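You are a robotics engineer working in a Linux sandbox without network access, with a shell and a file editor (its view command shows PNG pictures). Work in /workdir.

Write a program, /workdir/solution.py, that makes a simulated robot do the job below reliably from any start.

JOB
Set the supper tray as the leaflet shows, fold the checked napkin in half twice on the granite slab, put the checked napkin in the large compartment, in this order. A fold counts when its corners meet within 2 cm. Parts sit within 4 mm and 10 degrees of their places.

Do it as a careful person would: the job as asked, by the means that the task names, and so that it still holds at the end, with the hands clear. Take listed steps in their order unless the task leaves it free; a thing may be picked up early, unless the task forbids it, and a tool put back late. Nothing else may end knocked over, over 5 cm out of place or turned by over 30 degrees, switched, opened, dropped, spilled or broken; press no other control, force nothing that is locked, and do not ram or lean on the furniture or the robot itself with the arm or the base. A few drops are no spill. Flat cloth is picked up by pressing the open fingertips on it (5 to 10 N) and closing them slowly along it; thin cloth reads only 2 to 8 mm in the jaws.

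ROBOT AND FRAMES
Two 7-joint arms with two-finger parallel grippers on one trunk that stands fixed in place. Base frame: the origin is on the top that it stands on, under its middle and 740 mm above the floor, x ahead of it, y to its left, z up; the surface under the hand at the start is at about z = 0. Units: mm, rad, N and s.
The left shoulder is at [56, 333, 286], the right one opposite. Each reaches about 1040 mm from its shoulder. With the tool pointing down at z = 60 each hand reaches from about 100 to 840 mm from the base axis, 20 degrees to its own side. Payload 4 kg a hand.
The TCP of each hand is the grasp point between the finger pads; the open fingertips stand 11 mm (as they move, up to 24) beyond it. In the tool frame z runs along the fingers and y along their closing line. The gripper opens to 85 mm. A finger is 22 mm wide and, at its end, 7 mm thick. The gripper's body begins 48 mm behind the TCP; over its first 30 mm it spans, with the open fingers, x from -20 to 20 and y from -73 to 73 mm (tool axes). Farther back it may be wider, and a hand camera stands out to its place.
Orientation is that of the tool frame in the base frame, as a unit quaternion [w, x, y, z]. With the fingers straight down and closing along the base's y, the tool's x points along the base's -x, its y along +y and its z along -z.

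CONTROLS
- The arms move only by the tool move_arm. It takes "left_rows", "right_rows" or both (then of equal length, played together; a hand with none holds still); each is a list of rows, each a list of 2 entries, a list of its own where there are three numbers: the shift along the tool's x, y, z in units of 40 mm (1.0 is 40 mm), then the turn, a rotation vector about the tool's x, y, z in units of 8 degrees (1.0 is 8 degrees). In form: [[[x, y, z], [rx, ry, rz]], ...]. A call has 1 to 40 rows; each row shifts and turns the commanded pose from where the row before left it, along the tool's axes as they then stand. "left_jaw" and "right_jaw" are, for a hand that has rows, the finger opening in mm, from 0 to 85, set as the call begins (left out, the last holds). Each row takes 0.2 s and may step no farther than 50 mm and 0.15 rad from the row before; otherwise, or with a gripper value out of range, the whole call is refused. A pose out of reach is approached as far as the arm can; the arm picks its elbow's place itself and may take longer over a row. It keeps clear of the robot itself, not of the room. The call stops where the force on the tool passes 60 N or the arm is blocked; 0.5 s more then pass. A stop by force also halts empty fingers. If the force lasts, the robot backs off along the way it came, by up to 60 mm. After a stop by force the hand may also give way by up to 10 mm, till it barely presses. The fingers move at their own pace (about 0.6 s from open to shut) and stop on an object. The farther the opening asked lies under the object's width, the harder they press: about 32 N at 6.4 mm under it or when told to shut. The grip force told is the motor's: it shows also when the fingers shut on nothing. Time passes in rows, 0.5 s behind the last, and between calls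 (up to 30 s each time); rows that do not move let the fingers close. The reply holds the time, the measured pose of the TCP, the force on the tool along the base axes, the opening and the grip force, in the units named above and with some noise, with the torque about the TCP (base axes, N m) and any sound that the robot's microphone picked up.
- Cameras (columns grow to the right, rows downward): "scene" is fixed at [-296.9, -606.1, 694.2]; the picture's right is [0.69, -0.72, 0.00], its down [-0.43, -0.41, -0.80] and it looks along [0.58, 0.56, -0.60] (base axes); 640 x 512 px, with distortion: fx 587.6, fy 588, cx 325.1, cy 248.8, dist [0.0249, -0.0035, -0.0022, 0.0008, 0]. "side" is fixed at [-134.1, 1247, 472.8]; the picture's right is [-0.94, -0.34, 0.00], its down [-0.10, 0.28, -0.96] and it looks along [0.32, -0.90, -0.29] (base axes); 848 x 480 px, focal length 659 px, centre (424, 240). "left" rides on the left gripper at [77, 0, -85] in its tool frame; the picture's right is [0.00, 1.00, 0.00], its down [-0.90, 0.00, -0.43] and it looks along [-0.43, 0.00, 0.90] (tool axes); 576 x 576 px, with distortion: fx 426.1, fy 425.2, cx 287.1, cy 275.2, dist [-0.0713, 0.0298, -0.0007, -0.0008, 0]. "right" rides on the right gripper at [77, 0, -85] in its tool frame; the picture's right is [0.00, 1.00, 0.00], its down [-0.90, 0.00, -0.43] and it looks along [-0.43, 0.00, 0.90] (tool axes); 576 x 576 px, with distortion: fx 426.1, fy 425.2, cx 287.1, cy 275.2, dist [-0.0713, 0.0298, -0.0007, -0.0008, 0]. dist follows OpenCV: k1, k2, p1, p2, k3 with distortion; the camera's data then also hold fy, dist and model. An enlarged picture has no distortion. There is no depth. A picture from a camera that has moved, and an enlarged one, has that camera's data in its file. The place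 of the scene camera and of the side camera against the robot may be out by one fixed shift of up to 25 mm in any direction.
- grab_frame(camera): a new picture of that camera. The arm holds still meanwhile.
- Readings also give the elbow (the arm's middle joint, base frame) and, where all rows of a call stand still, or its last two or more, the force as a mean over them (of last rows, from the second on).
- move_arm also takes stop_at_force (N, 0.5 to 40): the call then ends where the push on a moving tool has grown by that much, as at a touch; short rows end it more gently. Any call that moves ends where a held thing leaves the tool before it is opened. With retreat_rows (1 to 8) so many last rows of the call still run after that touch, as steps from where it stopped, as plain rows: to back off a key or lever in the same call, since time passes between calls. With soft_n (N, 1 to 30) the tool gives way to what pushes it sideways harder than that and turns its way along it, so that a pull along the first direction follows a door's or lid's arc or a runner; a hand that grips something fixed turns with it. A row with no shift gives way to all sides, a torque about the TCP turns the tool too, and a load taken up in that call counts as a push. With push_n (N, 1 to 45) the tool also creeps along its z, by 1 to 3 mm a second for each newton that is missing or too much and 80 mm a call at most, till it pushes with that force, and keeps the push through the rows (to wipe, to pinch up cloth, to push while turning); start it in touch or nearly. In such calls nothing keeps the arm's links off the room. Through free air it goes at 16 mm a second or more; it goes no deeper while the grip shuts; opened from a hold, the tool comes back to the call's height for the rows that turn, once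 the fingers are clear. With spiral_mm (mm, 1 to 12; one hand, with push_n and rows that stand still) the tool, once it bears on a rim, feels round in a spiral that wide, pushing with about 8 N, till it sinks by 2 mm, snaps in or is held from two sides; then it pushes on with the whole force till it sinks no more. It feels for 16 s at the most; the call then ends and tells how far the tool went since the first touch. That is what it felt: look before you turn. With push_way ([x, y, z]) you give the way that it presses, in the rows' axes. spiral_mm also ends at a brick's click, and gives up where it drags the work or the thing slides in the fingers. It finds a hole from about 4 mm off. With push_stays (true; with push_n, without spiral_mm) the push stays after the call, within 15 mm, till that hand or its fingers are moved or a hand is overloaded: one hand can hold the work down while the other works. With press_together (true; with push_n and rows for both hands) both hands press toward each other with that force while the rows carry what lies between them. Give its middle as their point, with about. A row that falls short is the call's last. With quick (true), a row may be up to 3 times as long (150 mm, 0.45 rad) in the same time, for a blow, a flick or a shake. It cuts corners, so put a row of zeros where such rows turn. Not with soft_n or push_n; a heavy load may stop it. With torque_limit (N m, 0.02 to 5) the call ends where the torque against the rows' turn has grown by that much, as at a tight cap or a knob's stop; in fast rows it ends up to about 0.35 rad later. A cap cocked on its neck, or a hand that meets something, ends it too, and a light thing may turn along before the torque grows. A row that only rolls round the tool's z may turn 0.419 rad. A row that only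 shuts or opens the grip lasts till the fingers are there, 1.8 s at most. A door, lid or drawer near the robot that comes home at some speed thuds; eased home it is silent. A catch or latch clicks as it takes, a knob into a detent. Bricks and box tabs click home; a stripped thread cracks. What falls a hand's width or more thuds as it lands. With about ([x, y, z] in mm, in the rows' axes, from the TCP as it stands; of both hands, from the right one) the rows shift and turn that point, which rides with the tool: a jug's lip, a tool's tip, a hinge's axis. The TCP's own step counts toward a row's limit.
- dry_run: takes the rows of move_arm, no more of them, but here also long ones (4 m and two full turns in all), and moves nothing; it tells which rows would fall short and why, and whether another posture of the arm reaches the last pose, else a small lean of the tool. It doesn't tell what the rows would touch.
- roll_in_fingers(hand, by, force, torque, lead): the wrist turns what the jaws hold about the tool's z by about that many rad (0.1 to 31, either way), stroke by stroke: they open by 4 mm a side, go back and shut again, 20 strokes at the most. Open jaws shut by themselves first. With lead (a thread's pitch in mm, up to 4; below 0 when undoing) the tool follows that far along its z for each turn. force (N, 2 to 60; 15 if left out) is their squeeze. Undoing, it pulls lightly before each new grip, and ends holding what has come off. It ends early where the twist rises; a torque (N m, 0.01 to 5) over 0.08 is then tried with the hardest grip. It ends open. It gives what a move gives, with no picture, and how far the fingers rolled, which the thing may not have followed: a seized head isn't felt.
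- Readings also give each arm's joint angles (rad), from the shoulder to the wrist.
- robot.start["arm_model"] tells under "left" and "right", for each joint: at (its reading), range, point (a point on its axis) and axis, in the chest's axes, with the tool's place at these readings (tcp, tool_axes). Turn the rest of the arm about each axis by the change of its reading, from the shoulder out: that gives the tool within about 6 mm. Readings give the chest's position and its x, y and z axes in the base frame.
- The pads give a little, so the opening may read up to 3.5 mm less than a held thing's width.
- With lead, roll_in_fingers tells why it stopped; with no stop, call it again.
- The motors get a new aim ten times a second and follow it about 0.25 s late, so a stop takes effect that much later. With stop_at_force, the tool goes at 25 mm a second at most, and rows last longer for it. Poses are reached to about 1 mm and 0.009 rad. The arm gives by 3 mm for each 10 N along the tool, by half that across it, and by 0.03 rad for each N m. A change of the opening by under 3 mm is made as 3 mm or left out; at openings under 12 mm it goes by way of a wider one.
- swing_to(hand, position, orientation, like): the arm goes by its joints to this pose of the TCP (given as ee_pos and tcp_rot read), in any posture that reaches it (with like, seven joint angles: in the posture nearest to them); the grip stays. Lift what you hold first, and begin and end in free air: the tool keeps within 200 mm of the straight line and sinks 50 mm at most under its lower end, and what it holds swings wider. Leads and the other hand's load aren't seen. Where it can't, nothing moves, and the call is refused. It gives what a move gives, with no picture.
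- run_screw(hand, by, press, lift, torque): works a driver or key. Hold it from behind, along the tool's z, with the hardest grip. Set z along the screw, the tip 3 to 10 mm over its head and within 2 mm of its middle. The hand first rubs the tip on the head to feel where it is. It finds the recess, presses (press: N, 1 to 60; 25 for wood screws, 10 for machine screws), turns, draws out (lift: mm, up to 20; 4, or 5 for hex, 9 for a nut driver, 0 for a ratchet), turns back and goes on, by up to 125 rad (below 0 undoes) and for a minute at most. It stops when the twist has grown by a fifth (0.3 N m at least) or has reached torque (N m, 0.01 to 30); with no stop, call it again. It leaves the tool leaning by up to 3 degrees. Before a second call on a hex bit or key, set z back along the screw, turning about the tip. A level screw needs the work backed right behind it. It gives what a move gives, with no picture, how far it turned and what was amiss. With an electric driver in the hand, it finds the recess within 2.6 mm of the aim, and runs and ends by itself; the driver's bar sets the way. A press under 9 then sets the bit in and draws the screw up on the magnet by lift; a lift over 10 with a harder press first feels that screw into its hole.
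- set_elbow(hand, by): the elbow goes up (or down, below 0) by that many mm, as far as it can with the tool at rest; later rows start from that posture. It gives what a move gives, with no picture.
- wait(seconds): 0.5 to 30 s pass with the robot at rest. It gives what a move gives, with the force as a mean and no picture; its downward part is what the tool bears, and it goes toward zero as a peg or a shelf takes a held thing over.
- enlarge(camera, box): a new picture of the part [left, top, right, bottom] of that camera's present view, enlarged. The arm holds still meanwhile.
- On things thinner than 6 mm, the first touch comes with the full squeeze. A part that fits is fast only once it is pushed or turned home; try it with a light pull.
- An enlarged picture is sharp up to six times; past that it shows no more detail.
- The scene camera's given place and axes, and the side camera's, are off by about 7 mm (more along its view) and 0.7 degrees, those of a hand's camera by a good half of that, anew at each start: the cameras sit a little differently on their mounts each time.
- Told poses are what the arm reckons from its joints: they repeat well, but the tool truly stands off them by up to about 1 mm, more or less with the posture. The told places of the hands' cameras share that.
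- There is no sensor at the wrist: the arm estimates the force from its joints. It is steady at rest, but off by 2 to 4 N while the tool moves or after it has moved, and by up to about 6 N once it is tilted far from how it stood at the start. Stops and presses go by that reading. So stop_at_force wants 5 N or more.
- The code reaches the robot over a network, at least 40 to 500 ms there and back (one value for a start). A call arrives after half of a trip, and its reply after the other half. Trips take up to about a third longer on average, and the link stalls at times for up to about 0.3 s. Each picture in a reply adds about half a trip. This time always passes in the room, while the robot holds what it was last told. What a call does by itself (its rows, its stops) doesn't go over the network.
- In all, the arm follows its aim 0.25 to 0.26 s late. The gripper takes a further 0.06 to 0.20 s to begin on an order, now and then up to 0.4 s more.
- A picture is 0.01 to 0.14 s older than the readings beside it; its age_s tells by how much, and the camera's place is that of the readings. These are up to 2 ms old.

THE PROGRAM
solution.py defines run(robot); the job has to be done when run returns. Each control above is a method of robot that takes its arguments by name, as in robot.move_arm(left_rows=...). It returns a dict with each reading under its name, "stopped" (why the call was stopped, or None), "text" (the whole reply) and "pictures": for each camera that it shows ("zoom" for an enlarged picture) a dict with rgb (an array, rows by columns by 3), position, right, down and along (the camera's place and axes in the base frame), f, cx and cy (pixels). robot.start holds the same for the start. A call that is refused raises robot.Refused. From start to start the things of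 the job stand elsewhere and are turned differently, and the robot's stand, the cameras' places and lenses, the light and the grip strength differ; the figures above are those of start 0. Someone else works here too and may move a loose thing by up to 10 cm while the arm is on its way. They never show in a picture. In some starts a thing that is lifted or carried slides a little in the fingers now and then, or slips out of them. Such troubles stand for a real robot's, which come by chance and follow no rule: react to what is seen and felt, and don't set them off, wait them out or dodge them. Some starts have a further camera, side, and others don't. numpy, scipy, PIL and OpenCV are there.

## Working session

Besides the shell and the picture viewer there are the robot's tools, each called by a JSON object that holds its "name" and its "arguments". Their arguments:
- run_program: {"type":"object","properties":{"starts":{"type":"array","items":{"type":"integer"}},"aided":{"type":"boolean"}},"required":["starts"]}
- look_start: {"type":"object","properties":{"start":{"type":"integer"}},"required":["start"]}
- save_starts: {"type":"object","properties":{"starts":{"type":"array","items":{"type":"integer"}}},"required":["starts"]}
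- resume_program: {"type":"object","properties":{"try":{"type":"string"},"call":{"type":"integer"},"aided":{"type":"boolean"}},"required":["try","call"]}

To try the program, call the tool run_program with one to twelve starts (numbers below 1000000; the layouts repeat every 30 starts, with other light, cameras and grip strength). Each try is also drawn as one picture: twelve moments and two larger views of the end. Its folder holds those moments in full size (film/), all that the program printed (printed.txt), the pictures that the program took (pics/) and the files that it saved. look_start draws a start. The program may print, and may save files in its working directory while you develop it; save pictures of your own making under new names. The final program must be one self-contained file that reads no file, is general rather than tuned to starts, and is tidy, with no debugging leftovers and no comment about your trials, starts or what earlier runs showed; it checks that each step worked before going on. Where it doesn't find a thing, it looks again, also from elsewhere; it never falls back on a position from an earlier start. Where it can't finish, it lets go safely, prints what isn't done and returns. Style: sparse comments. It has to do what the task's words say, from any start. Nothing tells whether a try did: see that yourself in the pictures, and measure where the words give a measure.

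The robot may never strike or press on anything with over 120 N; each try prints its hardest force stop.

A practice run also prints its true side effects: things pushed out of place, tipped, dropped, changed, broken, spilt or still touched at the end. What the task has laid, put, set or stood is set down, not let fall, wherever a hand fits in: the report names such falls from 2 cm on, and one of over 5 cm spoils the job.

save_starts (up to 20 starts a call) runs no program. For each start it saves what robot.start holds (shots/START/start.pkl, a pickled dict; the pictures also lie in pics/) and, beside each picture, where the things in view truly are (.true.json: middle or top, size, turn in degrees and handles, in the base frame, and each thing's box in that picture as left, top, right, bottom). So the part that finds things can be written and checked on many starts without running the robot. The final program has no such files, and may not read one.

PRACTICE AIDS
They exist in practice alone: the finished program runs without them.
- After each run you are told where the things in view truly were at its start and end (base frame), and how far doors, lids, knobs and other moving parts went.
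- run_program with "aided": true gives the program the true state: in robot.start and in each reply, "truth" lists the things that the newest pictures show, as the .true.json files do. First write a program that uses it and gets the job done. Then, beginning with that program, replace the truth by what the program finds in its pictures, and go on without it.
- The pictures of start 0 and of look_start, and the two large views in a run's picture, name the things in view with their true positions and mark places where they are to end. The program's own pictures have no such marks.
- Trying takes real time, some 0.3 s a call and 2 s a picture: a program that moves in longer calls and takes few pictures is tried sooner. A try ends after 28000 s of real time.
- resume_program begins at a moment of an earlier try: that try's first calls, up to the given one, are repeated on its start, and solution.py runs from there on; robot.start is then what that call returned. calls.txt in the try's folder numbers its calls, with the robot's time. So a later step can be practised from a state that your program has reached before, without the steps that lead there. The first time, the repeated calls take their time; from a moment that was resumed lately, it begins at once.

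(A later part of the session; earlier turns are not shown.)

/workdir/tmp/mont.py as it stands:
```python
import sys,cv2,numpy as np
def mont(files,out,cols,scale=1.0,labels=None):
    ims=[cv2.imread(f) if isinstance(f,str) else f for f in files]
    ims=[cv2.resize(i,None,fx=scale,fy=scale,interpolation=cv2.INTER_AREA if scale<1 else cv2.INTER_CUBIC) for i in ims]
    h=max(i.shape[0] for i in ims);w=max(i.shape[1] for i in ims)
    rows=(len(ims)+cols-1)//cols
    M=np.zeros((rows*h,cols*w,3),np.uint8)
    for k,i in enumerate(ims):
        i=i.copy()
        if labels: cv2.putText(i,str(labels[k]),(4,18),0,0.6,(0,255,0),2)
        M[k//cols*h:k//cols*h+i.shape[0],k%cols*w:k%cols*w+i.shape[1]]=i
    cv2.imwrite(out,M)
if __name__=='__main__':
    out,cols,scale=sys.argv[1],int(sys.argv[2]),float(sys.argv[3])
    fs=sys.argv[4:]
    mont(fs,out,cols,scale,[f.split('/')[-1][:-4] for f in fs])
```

{"name": "run_program", "arguments": {"starts": [100380,100411,100442,100473,100507,100543,100575,100606,100642,100673,100704,100738]}}

```text
start 100380: the program ran to its end; ended at 548 s after 223 calls; force stops 0; side effects: none; picture: runs/068_start100380/film.png
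truly, at the start (base frame, mm): soup cup middle [277.0, 378.0, 34.0], turned -109.0 degrees; soup cup cover middle [344.0, 318.0, 17.0], turned -93.0 degrees; salt pot middle [447.0, 454.0, 27.0], turned 125.0 degrees; pepper pot middle [530.0, 531.0, 27.0], turned -140.0 degrees; relish dish middle [460.0, 334.0, 16.0], turned -91.0 degrees; beech soup spoon middle [193.0, 418.0, 7.0], turned -59.0 degrees; checked napkin middle [371.0, -241.0, 8.0], its own corners [[209.0, -69.0, 9.0], [202.0, -392.0, 9.0], [525.0, -406.0, 9.0], [532.0, -82.0, 9.0]], 100% lying open; granite slab top [371.0, -240.0, 8.0], turned -91.0 degrees; large compartment top [301.0, 161.0, 6.0], turned -91.0 degrees; leaflet middle [646.0, 176.0, 133.0], turned -91.0 degrees; supper tray middle [357.0, 130.0, 9.0], turned -91.0 degrees; empanada middle [422.0, 624.0, 23.0], turned -88.0 degrees; empanada middle [340.0, 626.0, 23.0], turned -97.0 degrees; walnut board middle [340.0, 626.0, 6.0], turned -91.0 degrees; empanada middle [258.0, 627.0, 23.0], turned -86.0 degrees
truly, at the end (base frame, mm): soup cup middle [464.0, 215.0, 40.0], turned -140.0 degrees; soup cup cover middle [463.0, 215.0, 84.0], turned -92.0 degrees; salt pot middle [442.0, 70.0, 33.0], turned 27.0 degrees; pepper pot middle [482.0, 22.0, 33.0], turned 148.0 degrees; relish dish middle [462.0, 133.0, 22.0], turned -118.0 degrees; beech soup spoon middle [295.0, 24.0, 13.0], turned -91.0 degrees; checked napkin middle [299.0, 163.0, 9.0], its own corners [[379.0, 85.0, 9.0], [373.0, 85.0, 9.0], [371.0, 81.0, 8.0], [370.0, 87.0, 7.0]], 28% lying open; granite slab top [371.0, -240.0, 8.0], turned -91.0 degrees; large compartment top [301.0, 161.0, 6.0], turned -91.0 degrees
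truly, parts that move: white pizza box inner wall turns from 90 (shut) to 0 (open) degrees: 0 at the start, 0 to 0 on the way, 0 at the end; white pizza box wall top turns from 90 (shut) to 0 (open) degrees: -0 at the start, -0 to -0 on the way, -0 at the end; white pizza box right front ear turns from 90 (shut) to 0 (open) degrees: -0 at the start, -0 to -0 on the way, -0 at the end; white pizza box left front ear turns from 90 (shut) to 0 (open) degrees: -0 at the start, -0 to -0 on the way, -0 at the end; white pizza box front wall turns from 90 (shut) to 0 (open) degrees: -0 at the start, -0 to -0 on the way, -0 at the end
The tray is set and the folded napkin lies in it.

start 100411: the program ran to its end; ended at 463 s after 200 calls; force stops 0; side effects: none; picture: runs/068_start100411/film.png
truly, at the start (base frame, mm): soup cup middle [119.0, -215.0, 34.0], turned -61.0 degrees; soup cup cover middle [304.0, -238.0, 17.0], turned -103.0 degrees; salt pot middle [503.0, -54.0, 27.0], turned 155.0 degrees; pepper pot middle [505.0, -152.0, 27.0], turned -71.0 degrees; relish dish middle [434.0, -202.0, 16.0], turned -82.0 degrees; beech soup spoon middle [233.0, -122.0, 7.0], turned -121.0 degrees; checked napkin middle [371.0, -806.0, 8.0], its own corners [[209.0, -634.0, 9.0], [202.0, -958.0, 9.0], [525.0, -972.0, 9.0], [532.0, -648.0, 9.0]], 100% lying open; granite slab top [371.0, -806.0, 8.0], turned -91.0 degrees; large compartment top [301.0, -404.0, 6.0], turned -91.0 degrees; supper tray middle [357.0, -435.0, 9.0], turned -91.0 degrees; leaflet middle [646.0, -390.0, 133.0], turned -91.0 degrees; empanada middle [422.0, 59.0, 23.0], turned -88.0 degrees; empanada middle [340.0, 60.0, 23.0], turned -97.0 degrees; walnut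 board middle [340.0, 60.0, 6.0], turned -91.0 degrees; empanada middle [258.0, 61.0, 23.0], turned -86.0 degrees
truly, at the end (base frame, mm): soup cup middle [461.0, -350.0, 40.0], turned -55.0 degrees; soup cup cover middle [462.0, -351.0, 84.0], turned -127.0 degrees; salt pot middle [441.0, -496.0, 33.0], turned 29.0 degrees; pepper pot middle [483.0, -544.0, 33.0], turned -90.0 degrees; relish dish middle [462.0, -434.0, 22.0], turned -76.0 degrees; beech soup spoon middle [296.0, -546.0, 13.0], turned -90.0 degrees; checked napkin middle [371.0, -806.0, 8.0], its own corners [[209.0, -634.0, 9.0], [202.0, -958.0, 9.0], [525.0, -972.0, 9.0], [532.0, -648.0, 9.0]], 100% lying open; granite slab top [371.0, -806.0, 8.0], turned -91.0 degrees; large compartment top [300.0, -407.0, 6.0], turned -91.0 degrees
truly, parts that move: white pizza box inner wall turns from 90 (shut) to 0 (open) degrees: 0 at the start, 0 to 0 on the way, 0 at the end; white pizza box right front ear turns from 90 (shut) to 0 (open) degrees: -0 at the start, -0 to -0 on the way, -0 at the end; white pizza box wall top turns from 90 (shut) to 0 (open) degrees: -0 at the start, -0 to -0 on the way, -0 at the end
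Stopped: the spoon doesn't sit in its place. Not done: set the spoon, check the tray, fold the napkin, fold it again, put it in the large compartment

start 100442: the program ran to its end; ended at 551 s after 231 calls; force stops 0; side effects: none; picture: runs/068_start100442/film.png
truly, at the start (base frame, mm): soup cup middle [270.0, 428.0, 34.0], turned -118.0 degrees; soup cup cover middle [388.0, 401.0, 17.0], turned -88.0 degrees; salt pot middle [488.0, 572.0, 27.0], turned 119.0 degrees; pepper pot middle [584.0, 579.0, 27.0], turned -162.0 degrees; relish dish middle [500.0, 486.0, 16.0], turned -52.0 degrees; beech soup spoon middle [170.0, 454.0, 7.0], turned -52.0 degrees; checked napkin middle [371.0, -170.0, 8.0], its own corners [[209.0, 2.0, 9.0], [202.0, -322.0, 9.0], [525.0, -335.0, 9.0], [532.0, -12.0, 9.0]], 100% lying open; granite slab top [371.0, -169.0, 8.0], turned -91.0 degrees; large compartment top [301.0, 232.0, 6.0], turned -91.0 degrees; supper tray middle [357.0, 201.0, 9.0], turned -91.0 degrees; empanada middle [422.0, 695.0, 23.0], turned -88.0 degrees; empanada middle [340.0, 696.0, 23.0], turned -97.0 degrees; walnut board middle [340.0, 696.0, 6.0], turned -91.0 degrees; empanada middle [258.0, 698.0, 23.0], turned -86.0 degrees; leaflet middle [646.0, 247.0, 133.0], turned -91.0 degrees; white pizza box inner wall middle [352.0, 834.0, 2.0], turned to 0.0 degrees (shut 90.0, open 0.0)
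truly, at the end (base frame, mm): soup cup middle [464.0, 288.0, 40.0], turned -119.0 degrees; soup cup cover middle [463.0, 289.0, 84.0], turned -116.0 degrees; salt pot middle [442.0, 143.0, 33.0], turned 30.0 degrees; pepper pot middle [483.0, 94.0, 33.0], turned 151.0 degrees; relish dish middle [462.0, 205.0, 22.0], turned -79.0 degrees; beech soup spoon middle [294.0, 95.0, 13.0], turned -91.0 degrees; checked napkin middle [299.0, 237.0, 9.0], its own corners [[374.0, 156.0, 10.0], [372.0, 161.0, 9.0], [372.0, 154.0, 8.0], [372.0, 160.0, 7.0]], 27% lying open; granite slab top [371.0, -169.0, 8.0], turned -91.0 degrees; large compartment top [301.0, 232.0, 6.0], turned -91.0 degrees; empanada middle [258.0, 698.0, 23.0], turned -86.0 degrees
truly, parts that move: white pizza box inner wall turns from 90 (shut) to 0 (open) degrees: 0 at the start, 0 to 0 on the way, 0 at the end; white pizza box wall top turns from 90 (shut) to 0 (open) degrees: -0 at the start, -0 to -0 on the way, -0 at the end; white pizza box right front ear turns from 90 (shut) to 0 (open) degrees: -0 at the start, -0 to -0 on the way, -0 at the end; white pizza box left front ear turns from 90 (shut) to 0 (open) degrees: -0 at the start, -0 to -0 on the way, -0 at the end; white pizza box front wall turns from 90 (shut) to 0 (open) degrees: -0 at the start, -0 to -0 on the way, -0 at the end
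The tray is set and the folded napkin lies in it.

start 100473: the program ran to its end; ended at 449 s after 197 calls; force stops 0; side effects: none; picture: runs/068_start100473/film.png
truly, at the start (base frame, mm): soup cup middle [98.0, -72.0, 34.0], turned -141.0 degrees; soup cup cover middle [260.0, -11.0, 17.0], turned -125.0 degrees; salt pot middle [429.0, 120.0, 27.0], turned 133.0 degrees; pepper pot middle [475.0, 150.0, 27.0], turned -144.0 degrees; relish dish middle [401.0, -43.0, 16.0], turned -117.0 degrees; beech soup spoon middle [228.0, 78.0, 7.0], turned -80.0 degrees; checked napkin middle [371.0, -594.0, 8.0], its own corners [[209.0, -422.0, 9.0], [202.0, -746.0, 9.0], [525.0, -759.0, 9.0], [532.0, -436.0, 9.0]], 100% lying open; granite slab top [371.0, -593.0, 8.0], turned -91.0 degrees; large compartment top [301.0, -192.0, 6.0], turned -91.0 degrees; supper tray middle [357.0, -223.0, 9.0], turned -91.0 degrees; leaflet middle [646.0, -178.0, 133.0], turned -91.0 degrees; empanada middle [422.0, 271.0, 23.0], turned -88.0 degrees; empanada middle [340.0, 272.0, 23.0], turned -97.0 degrees; walnut board middle [340.0, 272.0, 6.0], turned -91.0 degrees; empanada middle [258.0, 273.0, 23.0], turned -86.0 degrees
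truly, at the end (base frame, mm): soup cup middle [463.0, -136.0, 40.0], turned -161.0 degrees; soup cup cover middle [463.0, -137.0, 84.0], turned -120.0 degrees; salt pot middle [442.0, -281.0, 33.0], turned 146.0 degrees; pepper pot middle [484.0, -330.0, 33.0], turned 28.0 degrees; relish dish middle [462.0, -219.0, 22.0], turned -144.0 degrees; beech soup spoon middle [294.0, -329.0, 13.0], turned -91.0 degrees; checked napkin middle [299.0, -197.0, 10.0], its own corners [[225.0, -283.0, 7.0], [215.0, -261.0, 7.0], [222.0, -268.0, 21.0], [249.0, -277.0, 7.0]], 28% lying open; granite slab top [371.0, -593.0, 8.0], turned -91.0 degrees; large compartment top [301.0, -192.0, 6.0], turned -91.0 degrees
truly, parts that move: white pizza box inner wall turns from 90 (shut) to 0 (open) degrees: 0 at the start, 0 to 0 on the way, 0 at the end; white pizza box wall top turns from 90 (shut) to 0 (open) degrees: -0 at the start, -0 to -0 on the way, -0 at the end; white pizza box right front ear turns from 90 (shut) to 0 (open) degrees: -0 at the start, -0 to -0 on the way, -0 at the end
The tray is set and the folded napkin lies in it.

start 100507: the program ran to its end; ended at 736 s after 247 calls; force stops 0; side effects: none; picture: runs/068_start100507/film.png
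truly, at the start (base frame, mm): soup cup middle [195.0, 393.0, 34.0], turned -91.0 degrees; soup cup cover middle [359.0, 448.0, 17.0], turned -61.0 degrees; salt pot middle [471.0, 526.0, 27.0], turned -104.0 degrees; pepper pot middle [545.0, 609.0, 27.0], turned -119.0 degrees; relish dish middle [511.0, 457.0, 16.0], turned -95.0 degrees; beech soup spoon middle [264.0, 553.0, 7.0], turned -97.0 degrees; checked napkin middle [407.0, -135.0, 8.0], its own corners [[244.0, 37.0, 9.0], [237.0, -286.0, 9.0], [560.0, -300.0, 9.0], [567.0, 24.0, 9.0]], 100% lying open; granite slab top [406.0, -134.0, 8.0], turned -91.0 degrees; large compartment top [336.0, 267.0, 6.0], turned -91.0 degrees; supper tray middle [392.0, 236.0, 9.0], turned -91.0 degrees; empanada middle [457.0, 730.0, 23.0], turned -88.0 degrees; leaflet middle [682.0, 282.0, 133.0], turned -91.0 degrees; empanada middle [375.0, 732.0, 23.0], turned -97.0 degrees; walnut board middle [375.0, 732.0, 6.0], turned -91.0 degrees; empanada middle [293.0, 733.0, 23.0], turned -86.0 degrees
truly, at the end (base frame, mm): soup cup middle [497.0, 322.0, 40.0], turned -115.0 degrees; soup cup cover middle [497.0, 322.0, 84.0], turned -89.0 degrees; salt pot middle [475.0, 175.0, 33.0], turned -90.0 degrees; pepper pot middle [518.0, 128.0, 33.0], turned 148.0 degrees; relish dish middle [496.0, 238.0, 22.0], turned -116.0 degrees; beech soup spoon middle [331.0, 129.0, 13.0], turned -91.0 degrees; checked napkin middle [336.0, 275.0, 10.0], its own corners [[411.0, 193.0, 9.0], [405.0, 196.0, 9.0], [406.0, 190.0, 8.0], [405.0, 194.0, 7.0]], 27% lying open; granite slab top [406.0, -134.0, 8.0], turned -91.0 degrees; large compartment top [335.0, 266.0, 6.0], turned -91.0 degrees
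truly, parts that move: white pizza box inner wall turns from 90 (shut) to 0 (open) degrees: 0 at the start, 0 to 0 on the way, 0 at the end; white pizza box right front ear turns from 90 (shut) to 0 (open) degrees: -0 at the start, -0 to -0 on the way, -0 at the end; white pizza box wall top turns from 90 (shut) to 0 (open) degrees: -0 at the start, -0 to -0 on the way, -0 at the end; white pizza box left front ear turns from 90 (shut) to 0 (open) degrees: -0 at the start, -0 to -0 on the way, -0 at the end
The tray is set and the folded napkin lies in it.

start 100543: the program ran to its end; ended at 544 s after 226 calls; force stops 0; side effects: none; picture: runs/068_start100543/film.png
truly, at the start (base frame, mm): soup cup middle [270.0, 349.0, 34.0], turned -82.0 degrees; soup cup cover middle [416.0, 380.0, 17.0], turned -92.0 degrees; salt pot middle [472.0, 497.0, 27.0], turned 49.0 degrees; pepper pot middle [510.0, 434.0, 27.0], turned -59.0 degrees; relish dish middle [536.0, 542.0, 16.0], turned -54.0 degrees; beech soup spoon middle [328.0, 483.0, 7.0], turned -88.0 degrees; checked napkin middle [407.0, -205.0, 8.0], its own corners [[244.0, -33.0, 9.0], [237.0, -357.0, 9.0], [560.0, -370.0, 9.0], [567.0, -47.0, 9.0]], 100% lying open; granite slab top [406.0, -205.0, 8.0], turned -91.0 degrees; large compartment top [336.0, 197.0, 6.0], turned -91.0 degrees; supper tray middle [392.0, 166.0, 9.0], turned -91.0 degrees; leaflet middle [682.0, 233.0, 133.0], turned -91.0 degrees; empanada middle [457.0, 660.0, 23.0], turned -88.0 degrees; empanada middle [375.0, 661.0, 23.0], turned -97.0 degrees
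truly, at the end (base frame, mm): soup cup middle [499.0, 251.0, 40.0], turned -110.0 degrees; soup cup cover middle [498.0, 252.0, 84.0], turned -121.0 degrees; salt pot middle [477.0, 106.0, 33.0], turned 29.0 degrees; pepper pot middle [518.0, 58.0, 33.0], turned -89.0 degrees; relish dish middle [498.0, 169.0, 22.0], turned -52.0 degrees; beech soup spoon middle [330.0, 59.0, 13.0], turned -91.0 degrees; checked napkin middle [336.0, 203.0, 9.0], its own corners [[414.0, 122.0, 9.0], [407.0, 123.0, 9.0], [410.0, 122.0, 8.0], [408.0, 126.0, 7.0]], 27% lying open; granite slab top [406.0, -205.0, 8.0], turned -91.0 degrees; large compartment top [336.0, 197.0, 6.0], turned -91.0 degrees
truly, parts that move: white pizza box inner wall turns from 90 (shut) to 0 (open) degrees: 0 at the start, 0 to 0 on the way, 0 at the end; white pizza box right front ear turns from 90 (shut) to 0 (open) degrees: -0 at the start, -0 to -0 on the way, -0 at the end; white pizza box wall top turns from 90 (shut) to 0 (open) degrees: -0 at the start, -0 to -0 on the way, -0 at the end; white pizza box front wall turns from 90 (shut) to 0 (open) degrees: -0 at the start, -0 to -0 on the way, -0 at the end; white pizza box left side turns from 90 (shut) to 0 (open) degrees: 0 at the start, 0 to 0 on the way, 0 at the end
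The tray is set and the folded napkin lies in it.

start 100575: the program ran to its end; ended at 540 s after 225 calls; force stops 0; side effects: none; picture: runs/068_start100575/film.png
truly, at the start (base frame, mm): soup cup middle [212.0, 354.0, 34.0], turned -113.0 degrees; soup cup cover middle [351.0, 317.0, 17.0], turned -88.0 degrees; salt pot middle [479.0, 436.0, 27.0], turned 11.0 degrees; pepper pot middle [508.0, 508.0, 27.0], turned -35.0 degrees; relish dish middle [418.0, 386.0, 16.0], turned -73.0 degrees; beech soup spoon middle [293.0, 458.0, 7.0], turned -82.0 degrees; checked napkin middle [371.0, -241.0, 8.0], its own corners [[209.0, -69.0, 9.0], [202.0, -392.0, 9.0], [525.0, -406.0, 9.0], [532.0, -82.0, 9.0]], 100% lying open; granite slab top [371.0, -240.0, 8.0], turned -91.0 degrees; large compartment top [301.0, 161.0, 6.0], turned -91.0 degrees; supper tray middle [357.0, 130.0, 9.0], turned -91.0 degrees; leaflet middle [646.0, 176.0, 133.0], turned -91.0 degrees; empanada middle [422.0, 624.0, 23.0], turned -88.0 degrees; empanada middle [340.0, 626.0, 23.0], turned -97.0 degrees; walnut board middle [340.0, 626.0, 6.0], turned -91.0 degrees; empanada middle [258.0, 627.0, 23.0], turned -86.0 degrees
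truly, at the end (base frame, mm): soup cup middle [462.0, 220.0, 40.0], turned -139.0 degrees; soup cup cover middle [461.0, 221.0, 84.0], turned -112.0 degrees; salt pot middle [442.0, 75.0, 33.0], turned 29.0 degrees; pepper pot middle [484.0, 27.0, 33.0], turned -91.0 degrees; relish dish middle [462.0, 137.0, 22.0], turned -76.0 degrees; beech soup spoon middle [296.0, 26.0, 13.0], turned -90.0 degrees; checked napkin middle [306.0, 167.0, 10.0], its own corners [[385.0, 95.0, 13.0], [379.0, 88.0, 9.0], [380.0, 89.0, 8.0], [375.0, 91.0, 7.0]], 27% lying open; granite slab top [371.0, -240.0, 8.0], turned -91.0 degrees; large compartment top [301.0, 164.0, 6.0], turned -90.0 degrees
truly, parts that move: white pizza box inner wall turns from 90 (shut) to 0 (open) degrees: 0 at the start, 0 to 0 on the way, 0 at the end; white pizza box wall top turns from 90 (shut) to 0 (open) degrees: -0 at the start, -0 to -0 on the way, -0 at the end; white pizza box front wall turns from 90 (shut) to 0 (open) degrees: -0 at the start, -0 to -0 on the way, -0 at the end; white pizza box right front ear turns from 90 (shut) to 0 (open) degrees: -0 at the start, -0 to -0 on the way, -0 at the end; white pizza box left front ear turns from 90 (shut) to 0 (open) degrees: -0 at the start, -0 to -0 on the way, -0 at the end
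The tray is set and the folded napkin lies in it.

start 100606: the program ran to its end; ended at 525 s after 158 calls; force stops 0; side effects: none; picture: runs/068_start100606/film.png
truly, at the start (base frame, mm): soup cup middle [97.0, -202.0, 34.0], turned 72.0 degrees; soup cup cover middle [323.0, -232.0, 17.0], turned -104.0 degrees; salt pot middle [460.0, -61.0, 27.0], turned 78.0 degrees; pepper pot middle [474.0, -133.0, 27.0], turned -166.0 degrees; relish dish middle [448.0, -217.0, 16.0], turned -80.0 degrees; beech soup spoon middle [227.0, -91.0, 7.0], turned -148.0 degrees; checked napkin middle [371.0, -806.0, 8.0], its own corners [[209.0, -634.0, 9.0], [202.0, -958.0, 9.0], [525.0, -972.0, 9.0], [532.0, -648.0, 9.0]], 100% lying open; granite slab top [371.0, -806.0, 8.0], turned -91.0 degrees; large compartment top [301.0, -404.0, 6.0], turned -91.0 degrees; supper tray middle [357.0, -435.0, 9.0], turned -91.0 degrees; empanada middle [422.0, 59.0, 23.0], turned -88.0 degrees; leaflet middle [646.0, -390.0, 133.0], turned -91.0 degrees; empanada middle [340.0, 60.0, 23.0], turned -97.0 degrees; walnut board middle [340.0, 60.0, 6.0], turned -91.0 degrees; white pizza box right front ear middle [468.0, 249.0, 2.0], turned to -0.0 degrees (shut 90.0, open 0.0); empanada middle [258.0, 61.0, 23.0], turned -86.0 degrees
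truly, at the end (base frame, mm): soup cup middle [331.0, -16.0, 43.0], turned 83.0 degrees; soup cup cover middle [323.0, -232.0, 17.0], turned -104.0 degrees; salt pot middle [460.0, -61.0, 27.0], turned 78.0 degrees; pepper pot middle [474.0, -133.0, 27.0], turned -166.0 degrees; relish dish middle [448.0, -217.0, 16.0], turned -80.0 degrees; beech soup spoon middle [227.0, -91.0, 7.0], turned -148.0 degrees; checked napkin middle [371.0, -806.0, 8.0], its own corners [[209.0, -634.0, 9.0], [202.0, -958.0, 9.0], [525.0, -972.0, 9.0], [532.0, -648.0, 9.0]], 100% lying open; granite slab top [371.0, -806.0, 8.0], turned -91.0 degrees; large compartment top [301.0, -404.0, 6.0], turned -91.0 degrees
truly, parts that move: white pizza box right front ear turns from 90 (shut) to 0 (open) degrees: -0 at the start, -0 to -0 on the way, -0 at the end; white pizza box inner wall turns from 90 (shut) to 0 (open) degrees: 0 at the start, 0 to 0 on the way, 0 at the end; white pizza box left front ear turns from 90 (shut) to 0 (open) degrees: -0 at the start, -0 to -0 on the way, -0 at the end; white pizza box wall top turns from 90 (shut) to 0 (open) degrees: -0 at the start, -0 to -0 on the way, -0 at the end; white pizza box front wall turns from 90 (shut) to 0 (open) degrees: -0 at the start, -0 to -0 on the way, -0 at the end; white pizza box left lid wing turns from 90 (shut) to 0 (open) degrees: 0 at the start, 0 to 0 on the way, 0 at the end
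Stopped: the cup wasn't found. Not done: set the cup, set the cover, set the dish, set the salt, set the pepper, set the spoon, check the tray, fold the napkin, fold it again, put it in the large compartment

start 100642: the program ran to its end; ended at 509 s after 222 calls; force stops 0; side effects: none; picture: runs/068_start100642/film.png
truly, at the start (base frame, mm): soup cup middle [120.0, -70.0, 34.0], turned -105.0 degrees; soup cup cover middle [257.0, 24.0, 17.0], turned -81.0 degrees; salt pot middle [445.0, 122.0, 27.0], turned -149.0 degrees; pepper pot middle [578.0, 142.0, 27.0], turned -150.0 degrees; relish dish middle [476.0, 1.0, 16.0], turned -73.0 degrees; beech soup spoon middle [237.0, 124.0, 7.0], turned -114.0 degrees; checked napkin middle [371.0, -594.0, 8.0], its own corners [[209.0, -422.0, 9.0], [202.0, -746.0, 9.0], [525.0, -759.0, 9.0], [532.0, -436.0, 9.0]], 100% lying open; granite slab top [371.0, -593.0, 8.0], turned -91.0 degrees; large compartment top [301.0, -192.0, 6.0], turned -91.0 degrees; leaflet middle [646.0, -178.0, 133.0], turned -91.0 degrees; supper tray middle [357.0, -223.0, 9.0], turned -91.0 degrees
truly, at the end (base frame, mm): soup cup middle [464.0, -136.0, 40.0], turned -135.0 degrees; soup cup cover middle [463.0, -136.0, 84.0], turned -79.0 degrees; salt pot middle [441.0, -282.0, 33.0], turned 30.0 degrees; pepper pot middle [484.0, -330.0, 33.0], turned 28.0 degrees; relish dish middle [463.0, -220.0, 22.0], turned -102.0 degrees; beech soup spoon middle [294.0, -330.0, 13.0], turned -91.0 degrees; checked napkin middle [302.0, -198.0, 10.0], its own corners [[224.0, -280.0, 8.0], [232.0, -276.0, 9.0], [225.0, -276.0, 9.0], [231.0, -274.0, 7.0]], 27% lying open; granite slab top [371.0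, -593.0, 8.0], turned -91.0 degrees; large compartment top [301.0, -192.0, 6.0], turned -91.0 degrees
truly, parts that move: white pizza box left back ear turns from 90 (shut) to 0 (open) degrees: 0 at the start, 0 to 0 on the way, 0 at the end; white pizza box inner wall turns from 90 (shut) to 0 (open) degrees: 0 at the start, 0 to 0 on the way, 0 at the end; white pizza box wall top turns from 90 (shut) to 0 (open) degrees: -0 at the start, -0 to -0 on the way, -0 at the end; white pizza box right front ear turns from 90 (shut) to 0 (open) degrees: -0 at the start, -0 to -0 on the way, -0 at the end; white pizza box front wall turns from 90 (shut) to 0 (open) degrees: -0 at the start, -0 to -0 on the way, -0 at the end
The tray is set and the folded napkin lies in it.

start 100673: the program ran to its end; ended at 458 s after 206 calls; force stops 0; side effects: none; picture: runs/068_start100673/film.png
truly, at the start (base frame, mm): soup cup middle [100.0, 68.0, 34.0], turned -82.0 degrees; soup cup cover middle [263.0, 34.0, 17.0], turned -61.0 degrees; salt pot middle [514.0, 137.0, 27.0], turned 87.0 degrees; pepper pot middle [450.0, 173.0, 27.0], turned 61.0 degrees; relish dish middle [419.0, 83.0, 16.0], turned -73.0 degrees; beech soup spoon middle [273.0, 144.0, 7.0], turned -67.0 degrees; checked napkin middle [371.0, -524.0, 8.0], its own corners [[209.0, -352.0, 9.0], [202.0, -675.0, 9.0], [525.0, -689.0, 9.0], [532.0, -365.0, 9.0]], 100% lying open; granite slab top [371.0, -523.0, 8.0], turned -91.0 degrees; large compartment top [301.0, -122.0, 6.0], turned -91.0 degrees; supper tray middle [357.0, -152.0, 9.0], turned -91.0 degrees; leaflet middle [646.0, -107.0, 133.0], turned -91.0 degrees; empanada middle [422.0, 342.0, 23.0], turned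 -88.0 degrees; empanada middle [340.0, 343.0, 23.0], turned -97.0 degrees
truly, at the end (base frame, mm): soup cup middle [465.0, -66.0, 40.0], turned -112.0 degrees; soup cup cover middle [464.0, -66.0, 84.0], turned -90.0 degrees; salt pot middle [443.0, -212.0, 33.0], turned 29.0 degrees; pepper pot middle [483.0, -260.0, 33.0], turned 30.0 degrees; relish dish middle [462.0, -149.0, 22.0], turned -104.0 degrees; beech soup spoon middle [295.0, -259.0, 13.0], turned -91.0 degrees; checked napkin middle [300.0, -119.0, 9.0], its own corners [[382.0, -197.0, 9.0], [374.0, -197.0, 9.0], [374.0, -198.0, 8.0], [372.0, -194.0, 7.0]], 27% lying open; granite slab top [371.0, -523.0, 8.0], turned -91.0 degrees; large compartment top [301.0, -121.0, 6.0], turned -91.0 degrees
truly, parts that move: white pizza box inner wall turns from 90 (shut) to 0 (open) degrees: 0 at the start, 0 to 0 on the way, 0 at the end; white pizza box wall top turns from 90 (shut) to 0 (open) degrees: -0 at the start, -0 to -0 on the way, -0 at the end
The tray is set and the folded napkin lies in it.

start 100704: the program ran to its end; ended at 634 s after 235 calls; force stops 0; side effects: none; picture: runs/068_start100704/film.png
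truly, at the start (base frame, mm): soup cup middle [180.0, 379.0, 34.0], turned -65.0 degrees; soup cup cover middle [355.0, 390.0, 17.0], turned -93.0 degrees; salt pot middle [571.0, 563.0, 27.0], turned -160.0 degrees; pepper pot middle [463.0, 510.0, 27.0], turned -99.0 degrees; relish dish middle [445.0, 420.0, 16.0], turned -85.0 degrees; beech soup spoon middle [277.0, 502.0, 7.0], turned -91.0 degrees; checked napkin middle [371.0, -170.0, 8.0], its own corners [[209.0, 2.0, 9.0], [202.0, -322.0, 9.0], [525.0, -335.0, 9.0], [532.0, -12.0, 9.0]], 100% lying open; granite slab top [371.0, -169.0, 8.0], turned -91.0 degrees; large compartment top [301.0, 232.0, 6.0], turned -91.0 degrees; leaflet middle [646.0, 247.0, 133.0], turned -91.0 degrees; supper tray middle [357.0, 201.0, 9.0], turned -91.0 degrees; empanada middle [422.0, 695.0, 23.0], turned -88.0 degrees; empanada middle [340.0, 696.0, 23.0], turned -97.0 degrees; walnut board middle [340.0, 696.0, 6.0], turned -91.0 degrees; empanada middle [258.0, 698.0, 23.0], turned -86.0 degrees
truly, at the end (base frame, mm): soup cup middle [462.0, 288.0, 40.0], turned -97.0 degrees; soup cup cover middle [462.0, 288.0, 84.0], turned -96.0 degrees; salt pot middle [442.0, 143.0, 33.0], turned 150.0 degrees; pepper pot middle [484.0, 95.0, 33.0], turned 148.0 degrees; relish dish middle [462.0, 204.0, 22.0], turned -111.0 degrees; beech soup spoon middle [294.0, 95.0, 13.0], turned -91.0 degrees; checked napkin middle [298.0, 234.0, 9.0], its own corners [[369.0, 151.0, 9.0], [366.0, 154.0, 8.0], [369.0, 150.0, 7.0], [374.0, 160.0, 7.0]], 28% lying open; granite slab top [371.0, -169.0, 8.0], turned -91.0 degrees; large compartment top [300.0, 232.0, 6.0], turned -91.0 degrees; empanada middle [258.0, 698.0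, 23.0], turned -86.0 degrees
truly, parts that move: white pizza box inner wall turns from 90 (shut) to 0 (open) degrees: 0 at the start, 0 to 0 on the way, 0 at the end; white pizza box right front ear turns from 90 (shut) to 0 (open) degrees: -0 at the start, -0 to -0 on the way, -0 at the end; white pizza box wall top turns from 90 (shut) to 0 (open) degrees: -0 at the start, -0 to -0 on the way, -0 at the end; white pizza box left front ear turns from 90 (shut) to 0 (open) degrees: -0 at the start, -0 to -0 on the way, -0 at the end; white pizza box front wall turns from 90 (shut) to 0 (open) degrees: -0 at the start, -0 to -0 on the way, -0 at the end
The tray is set and the folded napkin lies in it.

start 100738: the program ran to its end; ended at 602 s after 232 calls; force stops 0; side effects: none; picture: runs/068_start100738/film.png
truly, at the start (base frame, mm): soup cup middle [113.0, -175.0, 34.0], turned 51.0 degrees; soup cup cover middle [316.0, -242.0, 17.0], turned -103.0 degrees; salt pot middle [465.0, -84.0, 27.0], turned 67.0 degrees; pepper pot middle [591.0, -55.0, 27.0], turned -56.0 degrees; relish dish middle [516.0, -141.0, 16.0], turned -36.0 degrees; beech soup spoon middle [335.0, -143.0, 7.0], turned -98.0 degrees; checked napkin middle [371.0, -806.0, 8.0], its own corners [[209.0, -634.0, 9.0], [202.0, -958.0, 9.0], [525.0, -972.0, 9.0], [532.0, -648.0, 9.0]], 100% lying open; granite slab top [371.0, -806.0, 8.0], turned -91.0 degrees; large compartment top [301.0, -404.0, 6.0], turned -91.0 degrees; leaflet middle [646.0, -390.0, 133.0], turned -91.0 degrees; supper tray middle [357.0, -435.0, 9.0], turned -91.0 degrees; empanada middle [422.0, 59.0, 23.0], turned -88.0 degrees; empanada middle [340.0, 60.0, 23.0], turned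 -97.0 degrees; walnut board middle [340.0, 60.0, 6.0], turned -91.0 degrees; empanada middle [258.0, 61.0, 23.0], turned -86.0 degrees; white pizza box right front ear middle [468.0, 249.0, 2.0], turned to -0.0 degrees (shut 90.0, open 0.0)
truly, at the end (base frame, mm): soup cup middle [462.0, -350.0, 40.0], turned 27.0 degrees; soup cup cover middle [462.0, -350.0, 84.0], turned -129.0 degrees; salt pot middle [439.0, -497.0, 33.0], turned 30.0 degrees; pepper pot middle [481.0, -545.0, 33.0], turned -91.0 degrees; relish dish middle [461.0, -434.0, 22.0], turned -66.0 degrees; beech soup spoon middle [294.0, -541.0, 13.0], turned -92.0 degrees; checked napkin middle [304.0, -409.0, 9.0], its own corners [[222.0, -490.0, 7.0], [225.0, -488.0, 8.0], [220.0, -475.0, 8.0], [240.0, -483.0, 7.0]], 28% lying open; granite slab top [371.0, -806.0, 8.0], turned -91.0 degrees; large compartment top [300.0, -406.0, 6.0], turned -91.0 degrees
truly, parts that move: white pizza box right front ear turns from 90 (shut) to 0 (open) degrees: -0 at the start, -0 to -0 on the way, -0 at the end; white pizza box inner wall turns from 90 (shut) to 0 (open) degrees: 0 at the start, 0 to 0 on the way, 0 at the end; white pizza box left front ear turns from 90 (shut) to 0 (open) degrees: -0 at the start, -0 to -0 on the way, -0 at the end; white pizza box wall top turns from 90 (shut) to 0 (open) degrees: -0 at the start, -0 to -0 on the way, -0 at the end
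The tray is set and the folded napkin lies in it.
```

```bash
cd /workdir; cat tmp/u2.py; cat tmp/off.py | head -60; cat tmp/v5.py; ls runs/068_start100606 runs/068_start100606/pics | head -80; cut -c1-220 runs/068_start100606/calls.txt | head -100
```

```text
from off import *
def views(d):
    V=[]
    with open(d+'/views.pkl','rb') as f:
        while True:
            try: V.append(pickle.load(f))
            except EOFError: break
    return V,[p for p in pics(d) if p.endswith(('left.png','right.png'))]
def load(d,i,T,V,P):
    H=[h for h in T.hands if h.side==V[i]['side']][0]; H.mount,H.wood=V[i]['mount'],V[i]['wood']; p,r=V[i]['pose']
    x,y,z,w=S.Rotation.from_matrix(r).as_quat(); H.readings[H.side+'_ee_pos']=p; H.readings[H.side+'_tcp_rot']=[w,x,y,z]; H.readings[H.side+'_finger_gap']=V[i]['gap']
    return H,view(P[i],H)
if __name__=='__main__':
  for d in sorted(glob.glob('/workdir/runs/05[89]_*')):
    n=int(d.split('start')[1]); T=table(n); V,P=views(d); N=S.Napkin(T); out=[]
    for i in range(3,min(8,len(V))):
        if V[i]['tag']!='flat': break
        N.hand,N.view=load(d,i,T,V,P); t=V[i]['truth']['checked napkin']; N.outline=S.see_napkin(N.view,S.at(t['centre'],9.5))
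        if i==3:
            front=T.slab[1]<-550; N.inward=S.way(V[i]['tray'][2]+(0 if front else 90)); N.rim=N.centre-193*N.inward; N.aside=S.way(89 if front else -1); true=S.way(-1 if front else 89); rim=S.at(T.slab,0)-193*true
        N.see_rim(32 if i==3 else 6); C=np.array(t['own_corners']); c,o=N.corner(-N.inward,-N.aside),N.corner(-N.inward,N.aside)
        tc,to=(min(C,key=lambda k:S.norm((k-x)[:2])) for x in (c,o))
        out.append('rim %.1f %.1f° c %s %s j %.0f/%.0f'%((N.rim-rim)@true,S.heading(N.inward)-S.heading(true),(c-tc)[:2].round().astype(int),(o-to)[:2].round().astype(int),(rim-tc)@true,(rim-to)@true))
    print(n,n%30,' | '.join(out))
"""offline helpers: rebuild a Table from a shot and recorded pictures"""
import pickle,sys,os,json,glob,importlib.util,numpy as np,cv2
np.set_printoptions(precision=1,suppress=True,linewidth=200)
src=''.join(open(f).read() for f in sorted(glob.glob('/workdir/dev/[a-h]_*.py')))
open('/workdir/tmp/sol_cur.py','w').write(src)
spec=importlib.util.spec_from_file_location('sol','/workdir/tmp/sol_cur.py'); S=importlib.util.module_from_spec(spec); spec.loader.exec_module(S)
NAMES = dict(cup='soup cup', cover='soup cup cover', dish='relish dish', salt='salt pot', pepper='pepper pot', spoon='beech soup spoon')
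class R:
    class Refused(Exception): pass
    def __init__(s,n): s.start=pickle.load(open('/workdir/shots/%d/start.pkl'%(n%30),'rb'))
def truth(n): return {t['name']:t for c in ('right','left','scene','side') if os.path.exists('/workdir/shots/%d/pics/000_%s.true.json'%(n%30,c)) for t in json.load(open('/workdir/shots/%d/pics/000_%s.true.json'%(n%30,c)))['things']}
def table(n,placed=0):
    T=S.Table(R(n)); t=truth(n); T.slab=T.room.slab=np.array(t['granite slab']['top']); tray=T.slab+[-14,370,0]; room=T.room
    room.tray=np.array([tray[0],tray[1],-1.0]); room.leaflets=[(S.at(tray+[193,46,0],0),-1.0),(S.at(tray+[193,820,0],0),-1.0)]
    T.hands=T.nearest(room.on_tray((0,100)))
    for i,p in enumerate(T.parts):
        if i<placed: T.note(p,(T.place_of(p),S.turn(S.UP,-1))); p.placed=True
        elif NAMES[p.name] in t: x=t[NAMES[p.name]]; T.note(p,(S.at(x['centre'],0),S.turn(S.UP,x['yaw']+90)))
    return T
def view(path,hand):
    d=json.load(open(path[:-4]+'.json')); d['rgb']=cv2.imread(path)[...,::-1]; return S.View(d,hand)
def pics(d): return sorted([p for p in glob.glob(d+'/pics/*.png') if '/000_' not in p],key=lambda p:int(p.split('/')[-1].split('_')[0]))
from u2 import *
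from mont import mont
ims=[];lb=[]
for a in sys.argv[3:]:
    s,*ks=a.split(':'); d=glob.glob('/workdir/runs/%s_start%s'%(sys.argv[1],s))[0]; V,P=views(d)
    lo,hi=int(ks[0]),int(ks[1])
    for v,p in zip(V,P):
        if lo<=v['call']<=hi: ims.append(cv2.convertScaleAbs(cv2.imread(p),alpha=1.2)); lb.append('%s %d %s'%(s[-3:],v['call'],v['tag']))
mont(ims[:24],'/workdir/tmp/m1.png',int(sys.argv[2]),2.6/int(sys.argv[2]),lb[:24])
runs/068_start100606:
calls.txt
film
film.png
pics
printed.txt
solution.py

runs/068_start100606/pics:
000_left.json
000_left.png
000_right.json
000_right.png
000_scene.json
000_scene.png
000_side.json
000_side.png
004_left.json
004_left.png
006_left.json
006_left.png
009_left.json
009_left.png
013_right.json
013_right.png
015_right.json
015_right.png
018_right.json
018_right.png
021_right.json
021_right.png
023_right.json
023_right.png
026_right.json
026_right.png
032_right.json
032_right.png
035_right.json
035_right.png
043_left.json
043_left.png
045_left.json
045_left.png
048_left.json
048_left.png
052_left.json
052_left.png
053_left.json
053_left.png
056_left.json
056_left.png
060_left.json
060_left.png
072_right.json
072_right.png
075_right.json
075_right.png
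077_right.json
077_right.png
080_right.json
080_right.png
084_right.json
084_right.png
089_left.json
089_left.png
092_left.json
092_left.png
094_left.json
094_left.png
098_right.json
098_right.png
100_right.json
100_right.png
102_right.json
102_right.png
104_right.json
104_right.png
107_right.json
107_right.png
109_right.json
1 4.7 s move_arm
2 10.6 s move_arm
3 10.8 s grab_frame
4 14.9 s move_arm
5 15.1 s grab_frame
6 19.1 s move_arm
7 19.3 s grab_frame
8 23.5 s move_arm
9 27.4 s move_arm
10 27.6 s grab_frame
11 31.7 s move_arm
12 31.9 s grab_frame
13 35.9 s move_arm
14 36.1 s grab_frame
15 46.6 s move_arm
16 46.8 s grab_frame
17 48.8 s move_arm
18 49.0 s grab_frame
19 53.9 s move_arm
20 54.0 s grab_frame
21 63.7 s move_arm
22 67.8 s swing_to
23 70.1 s move_arm
24 70.3 s grab_frame
25 101.6 s move_arm
26 101.8 s grab_frame
27 138.7 s move_arm
28 139.8 s move_arm
29 141.2 s move_arm
30 148.6 s swing_to
31 151.4 s move_arm
32 151.6 s grab_frame
33 154.7 s move_arm
34 154.9 s grab_frame
35 158.0 s move_arm
36 158.2 s grab_frame
37 167.9 s move_arm
38 169.2 s move_arm
39 169.4 s grab_frame
40 169.7 s grab_frame
41 170.7 s move_arm
42 173.7 s move_arm
43 173.8 s grab_frame
44 175.3 s move_arm
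45 180.2 s move_arm
46 180.4 s grab_frame
47 182.0 s move_arm
48 183.7 s move_arm
49 201.0 s move_arm
50 202.5 s move_arm
51 203.8 s move_arm
52 212.7 s move_arm
53 213.8 s move_arm
54 222.6 s move_arm
55 223.8 s move_arm
56 224.0 s grab_frame
57 226.4 s move_arm
58 226.6 s grab_frame
59 233.4 s move_arm
60 233.6 s grab_frame
61 237.6 s move_arm
62 237.8 s grab_frame
63 240.4 s move_arm
64 245.2 s swing_to
65 247.1 s move_arm
66 247.3 s grab_frame
67 256.2 s move_arm
68 258.1 s move_arm
69 267.4 s move_arm
70 267.6 s grab_frame
71 271.7 s move_arm
72 271.9 s grab_frame
73 275.9 s move_arm
74 276.1 s grab_frame
75 281.9 s move_arm
76 290.7 s move_arm
77 290.9 s grab_frame
78 292.9 s move_arm
79 293.1 s grab_frame
80 295.7 s move_arm
81 295.9 s grab_frame
82 303.7 s move_arm
83 303.9 s grab_frame
84 307.3 s move_arm
85 307.5 s grab_frame
86 310.4 s move_arm
87 310.6 s grab_frame
88 314.9 s move_arm
89 329.0 s swing_to
90 331.7 s move_arm
91 331.9 s grab_frame
92 335.4 s move_arm
93 335.5 s grab_frame
94 339.4 s move_arm
95 339.6 s grab_frame
96 342.1 s move_arm
97 348.8 s swing_to
98 350.7 s move_arm
99 350.9 s grab_frame
100 355.0 s move_arm
```

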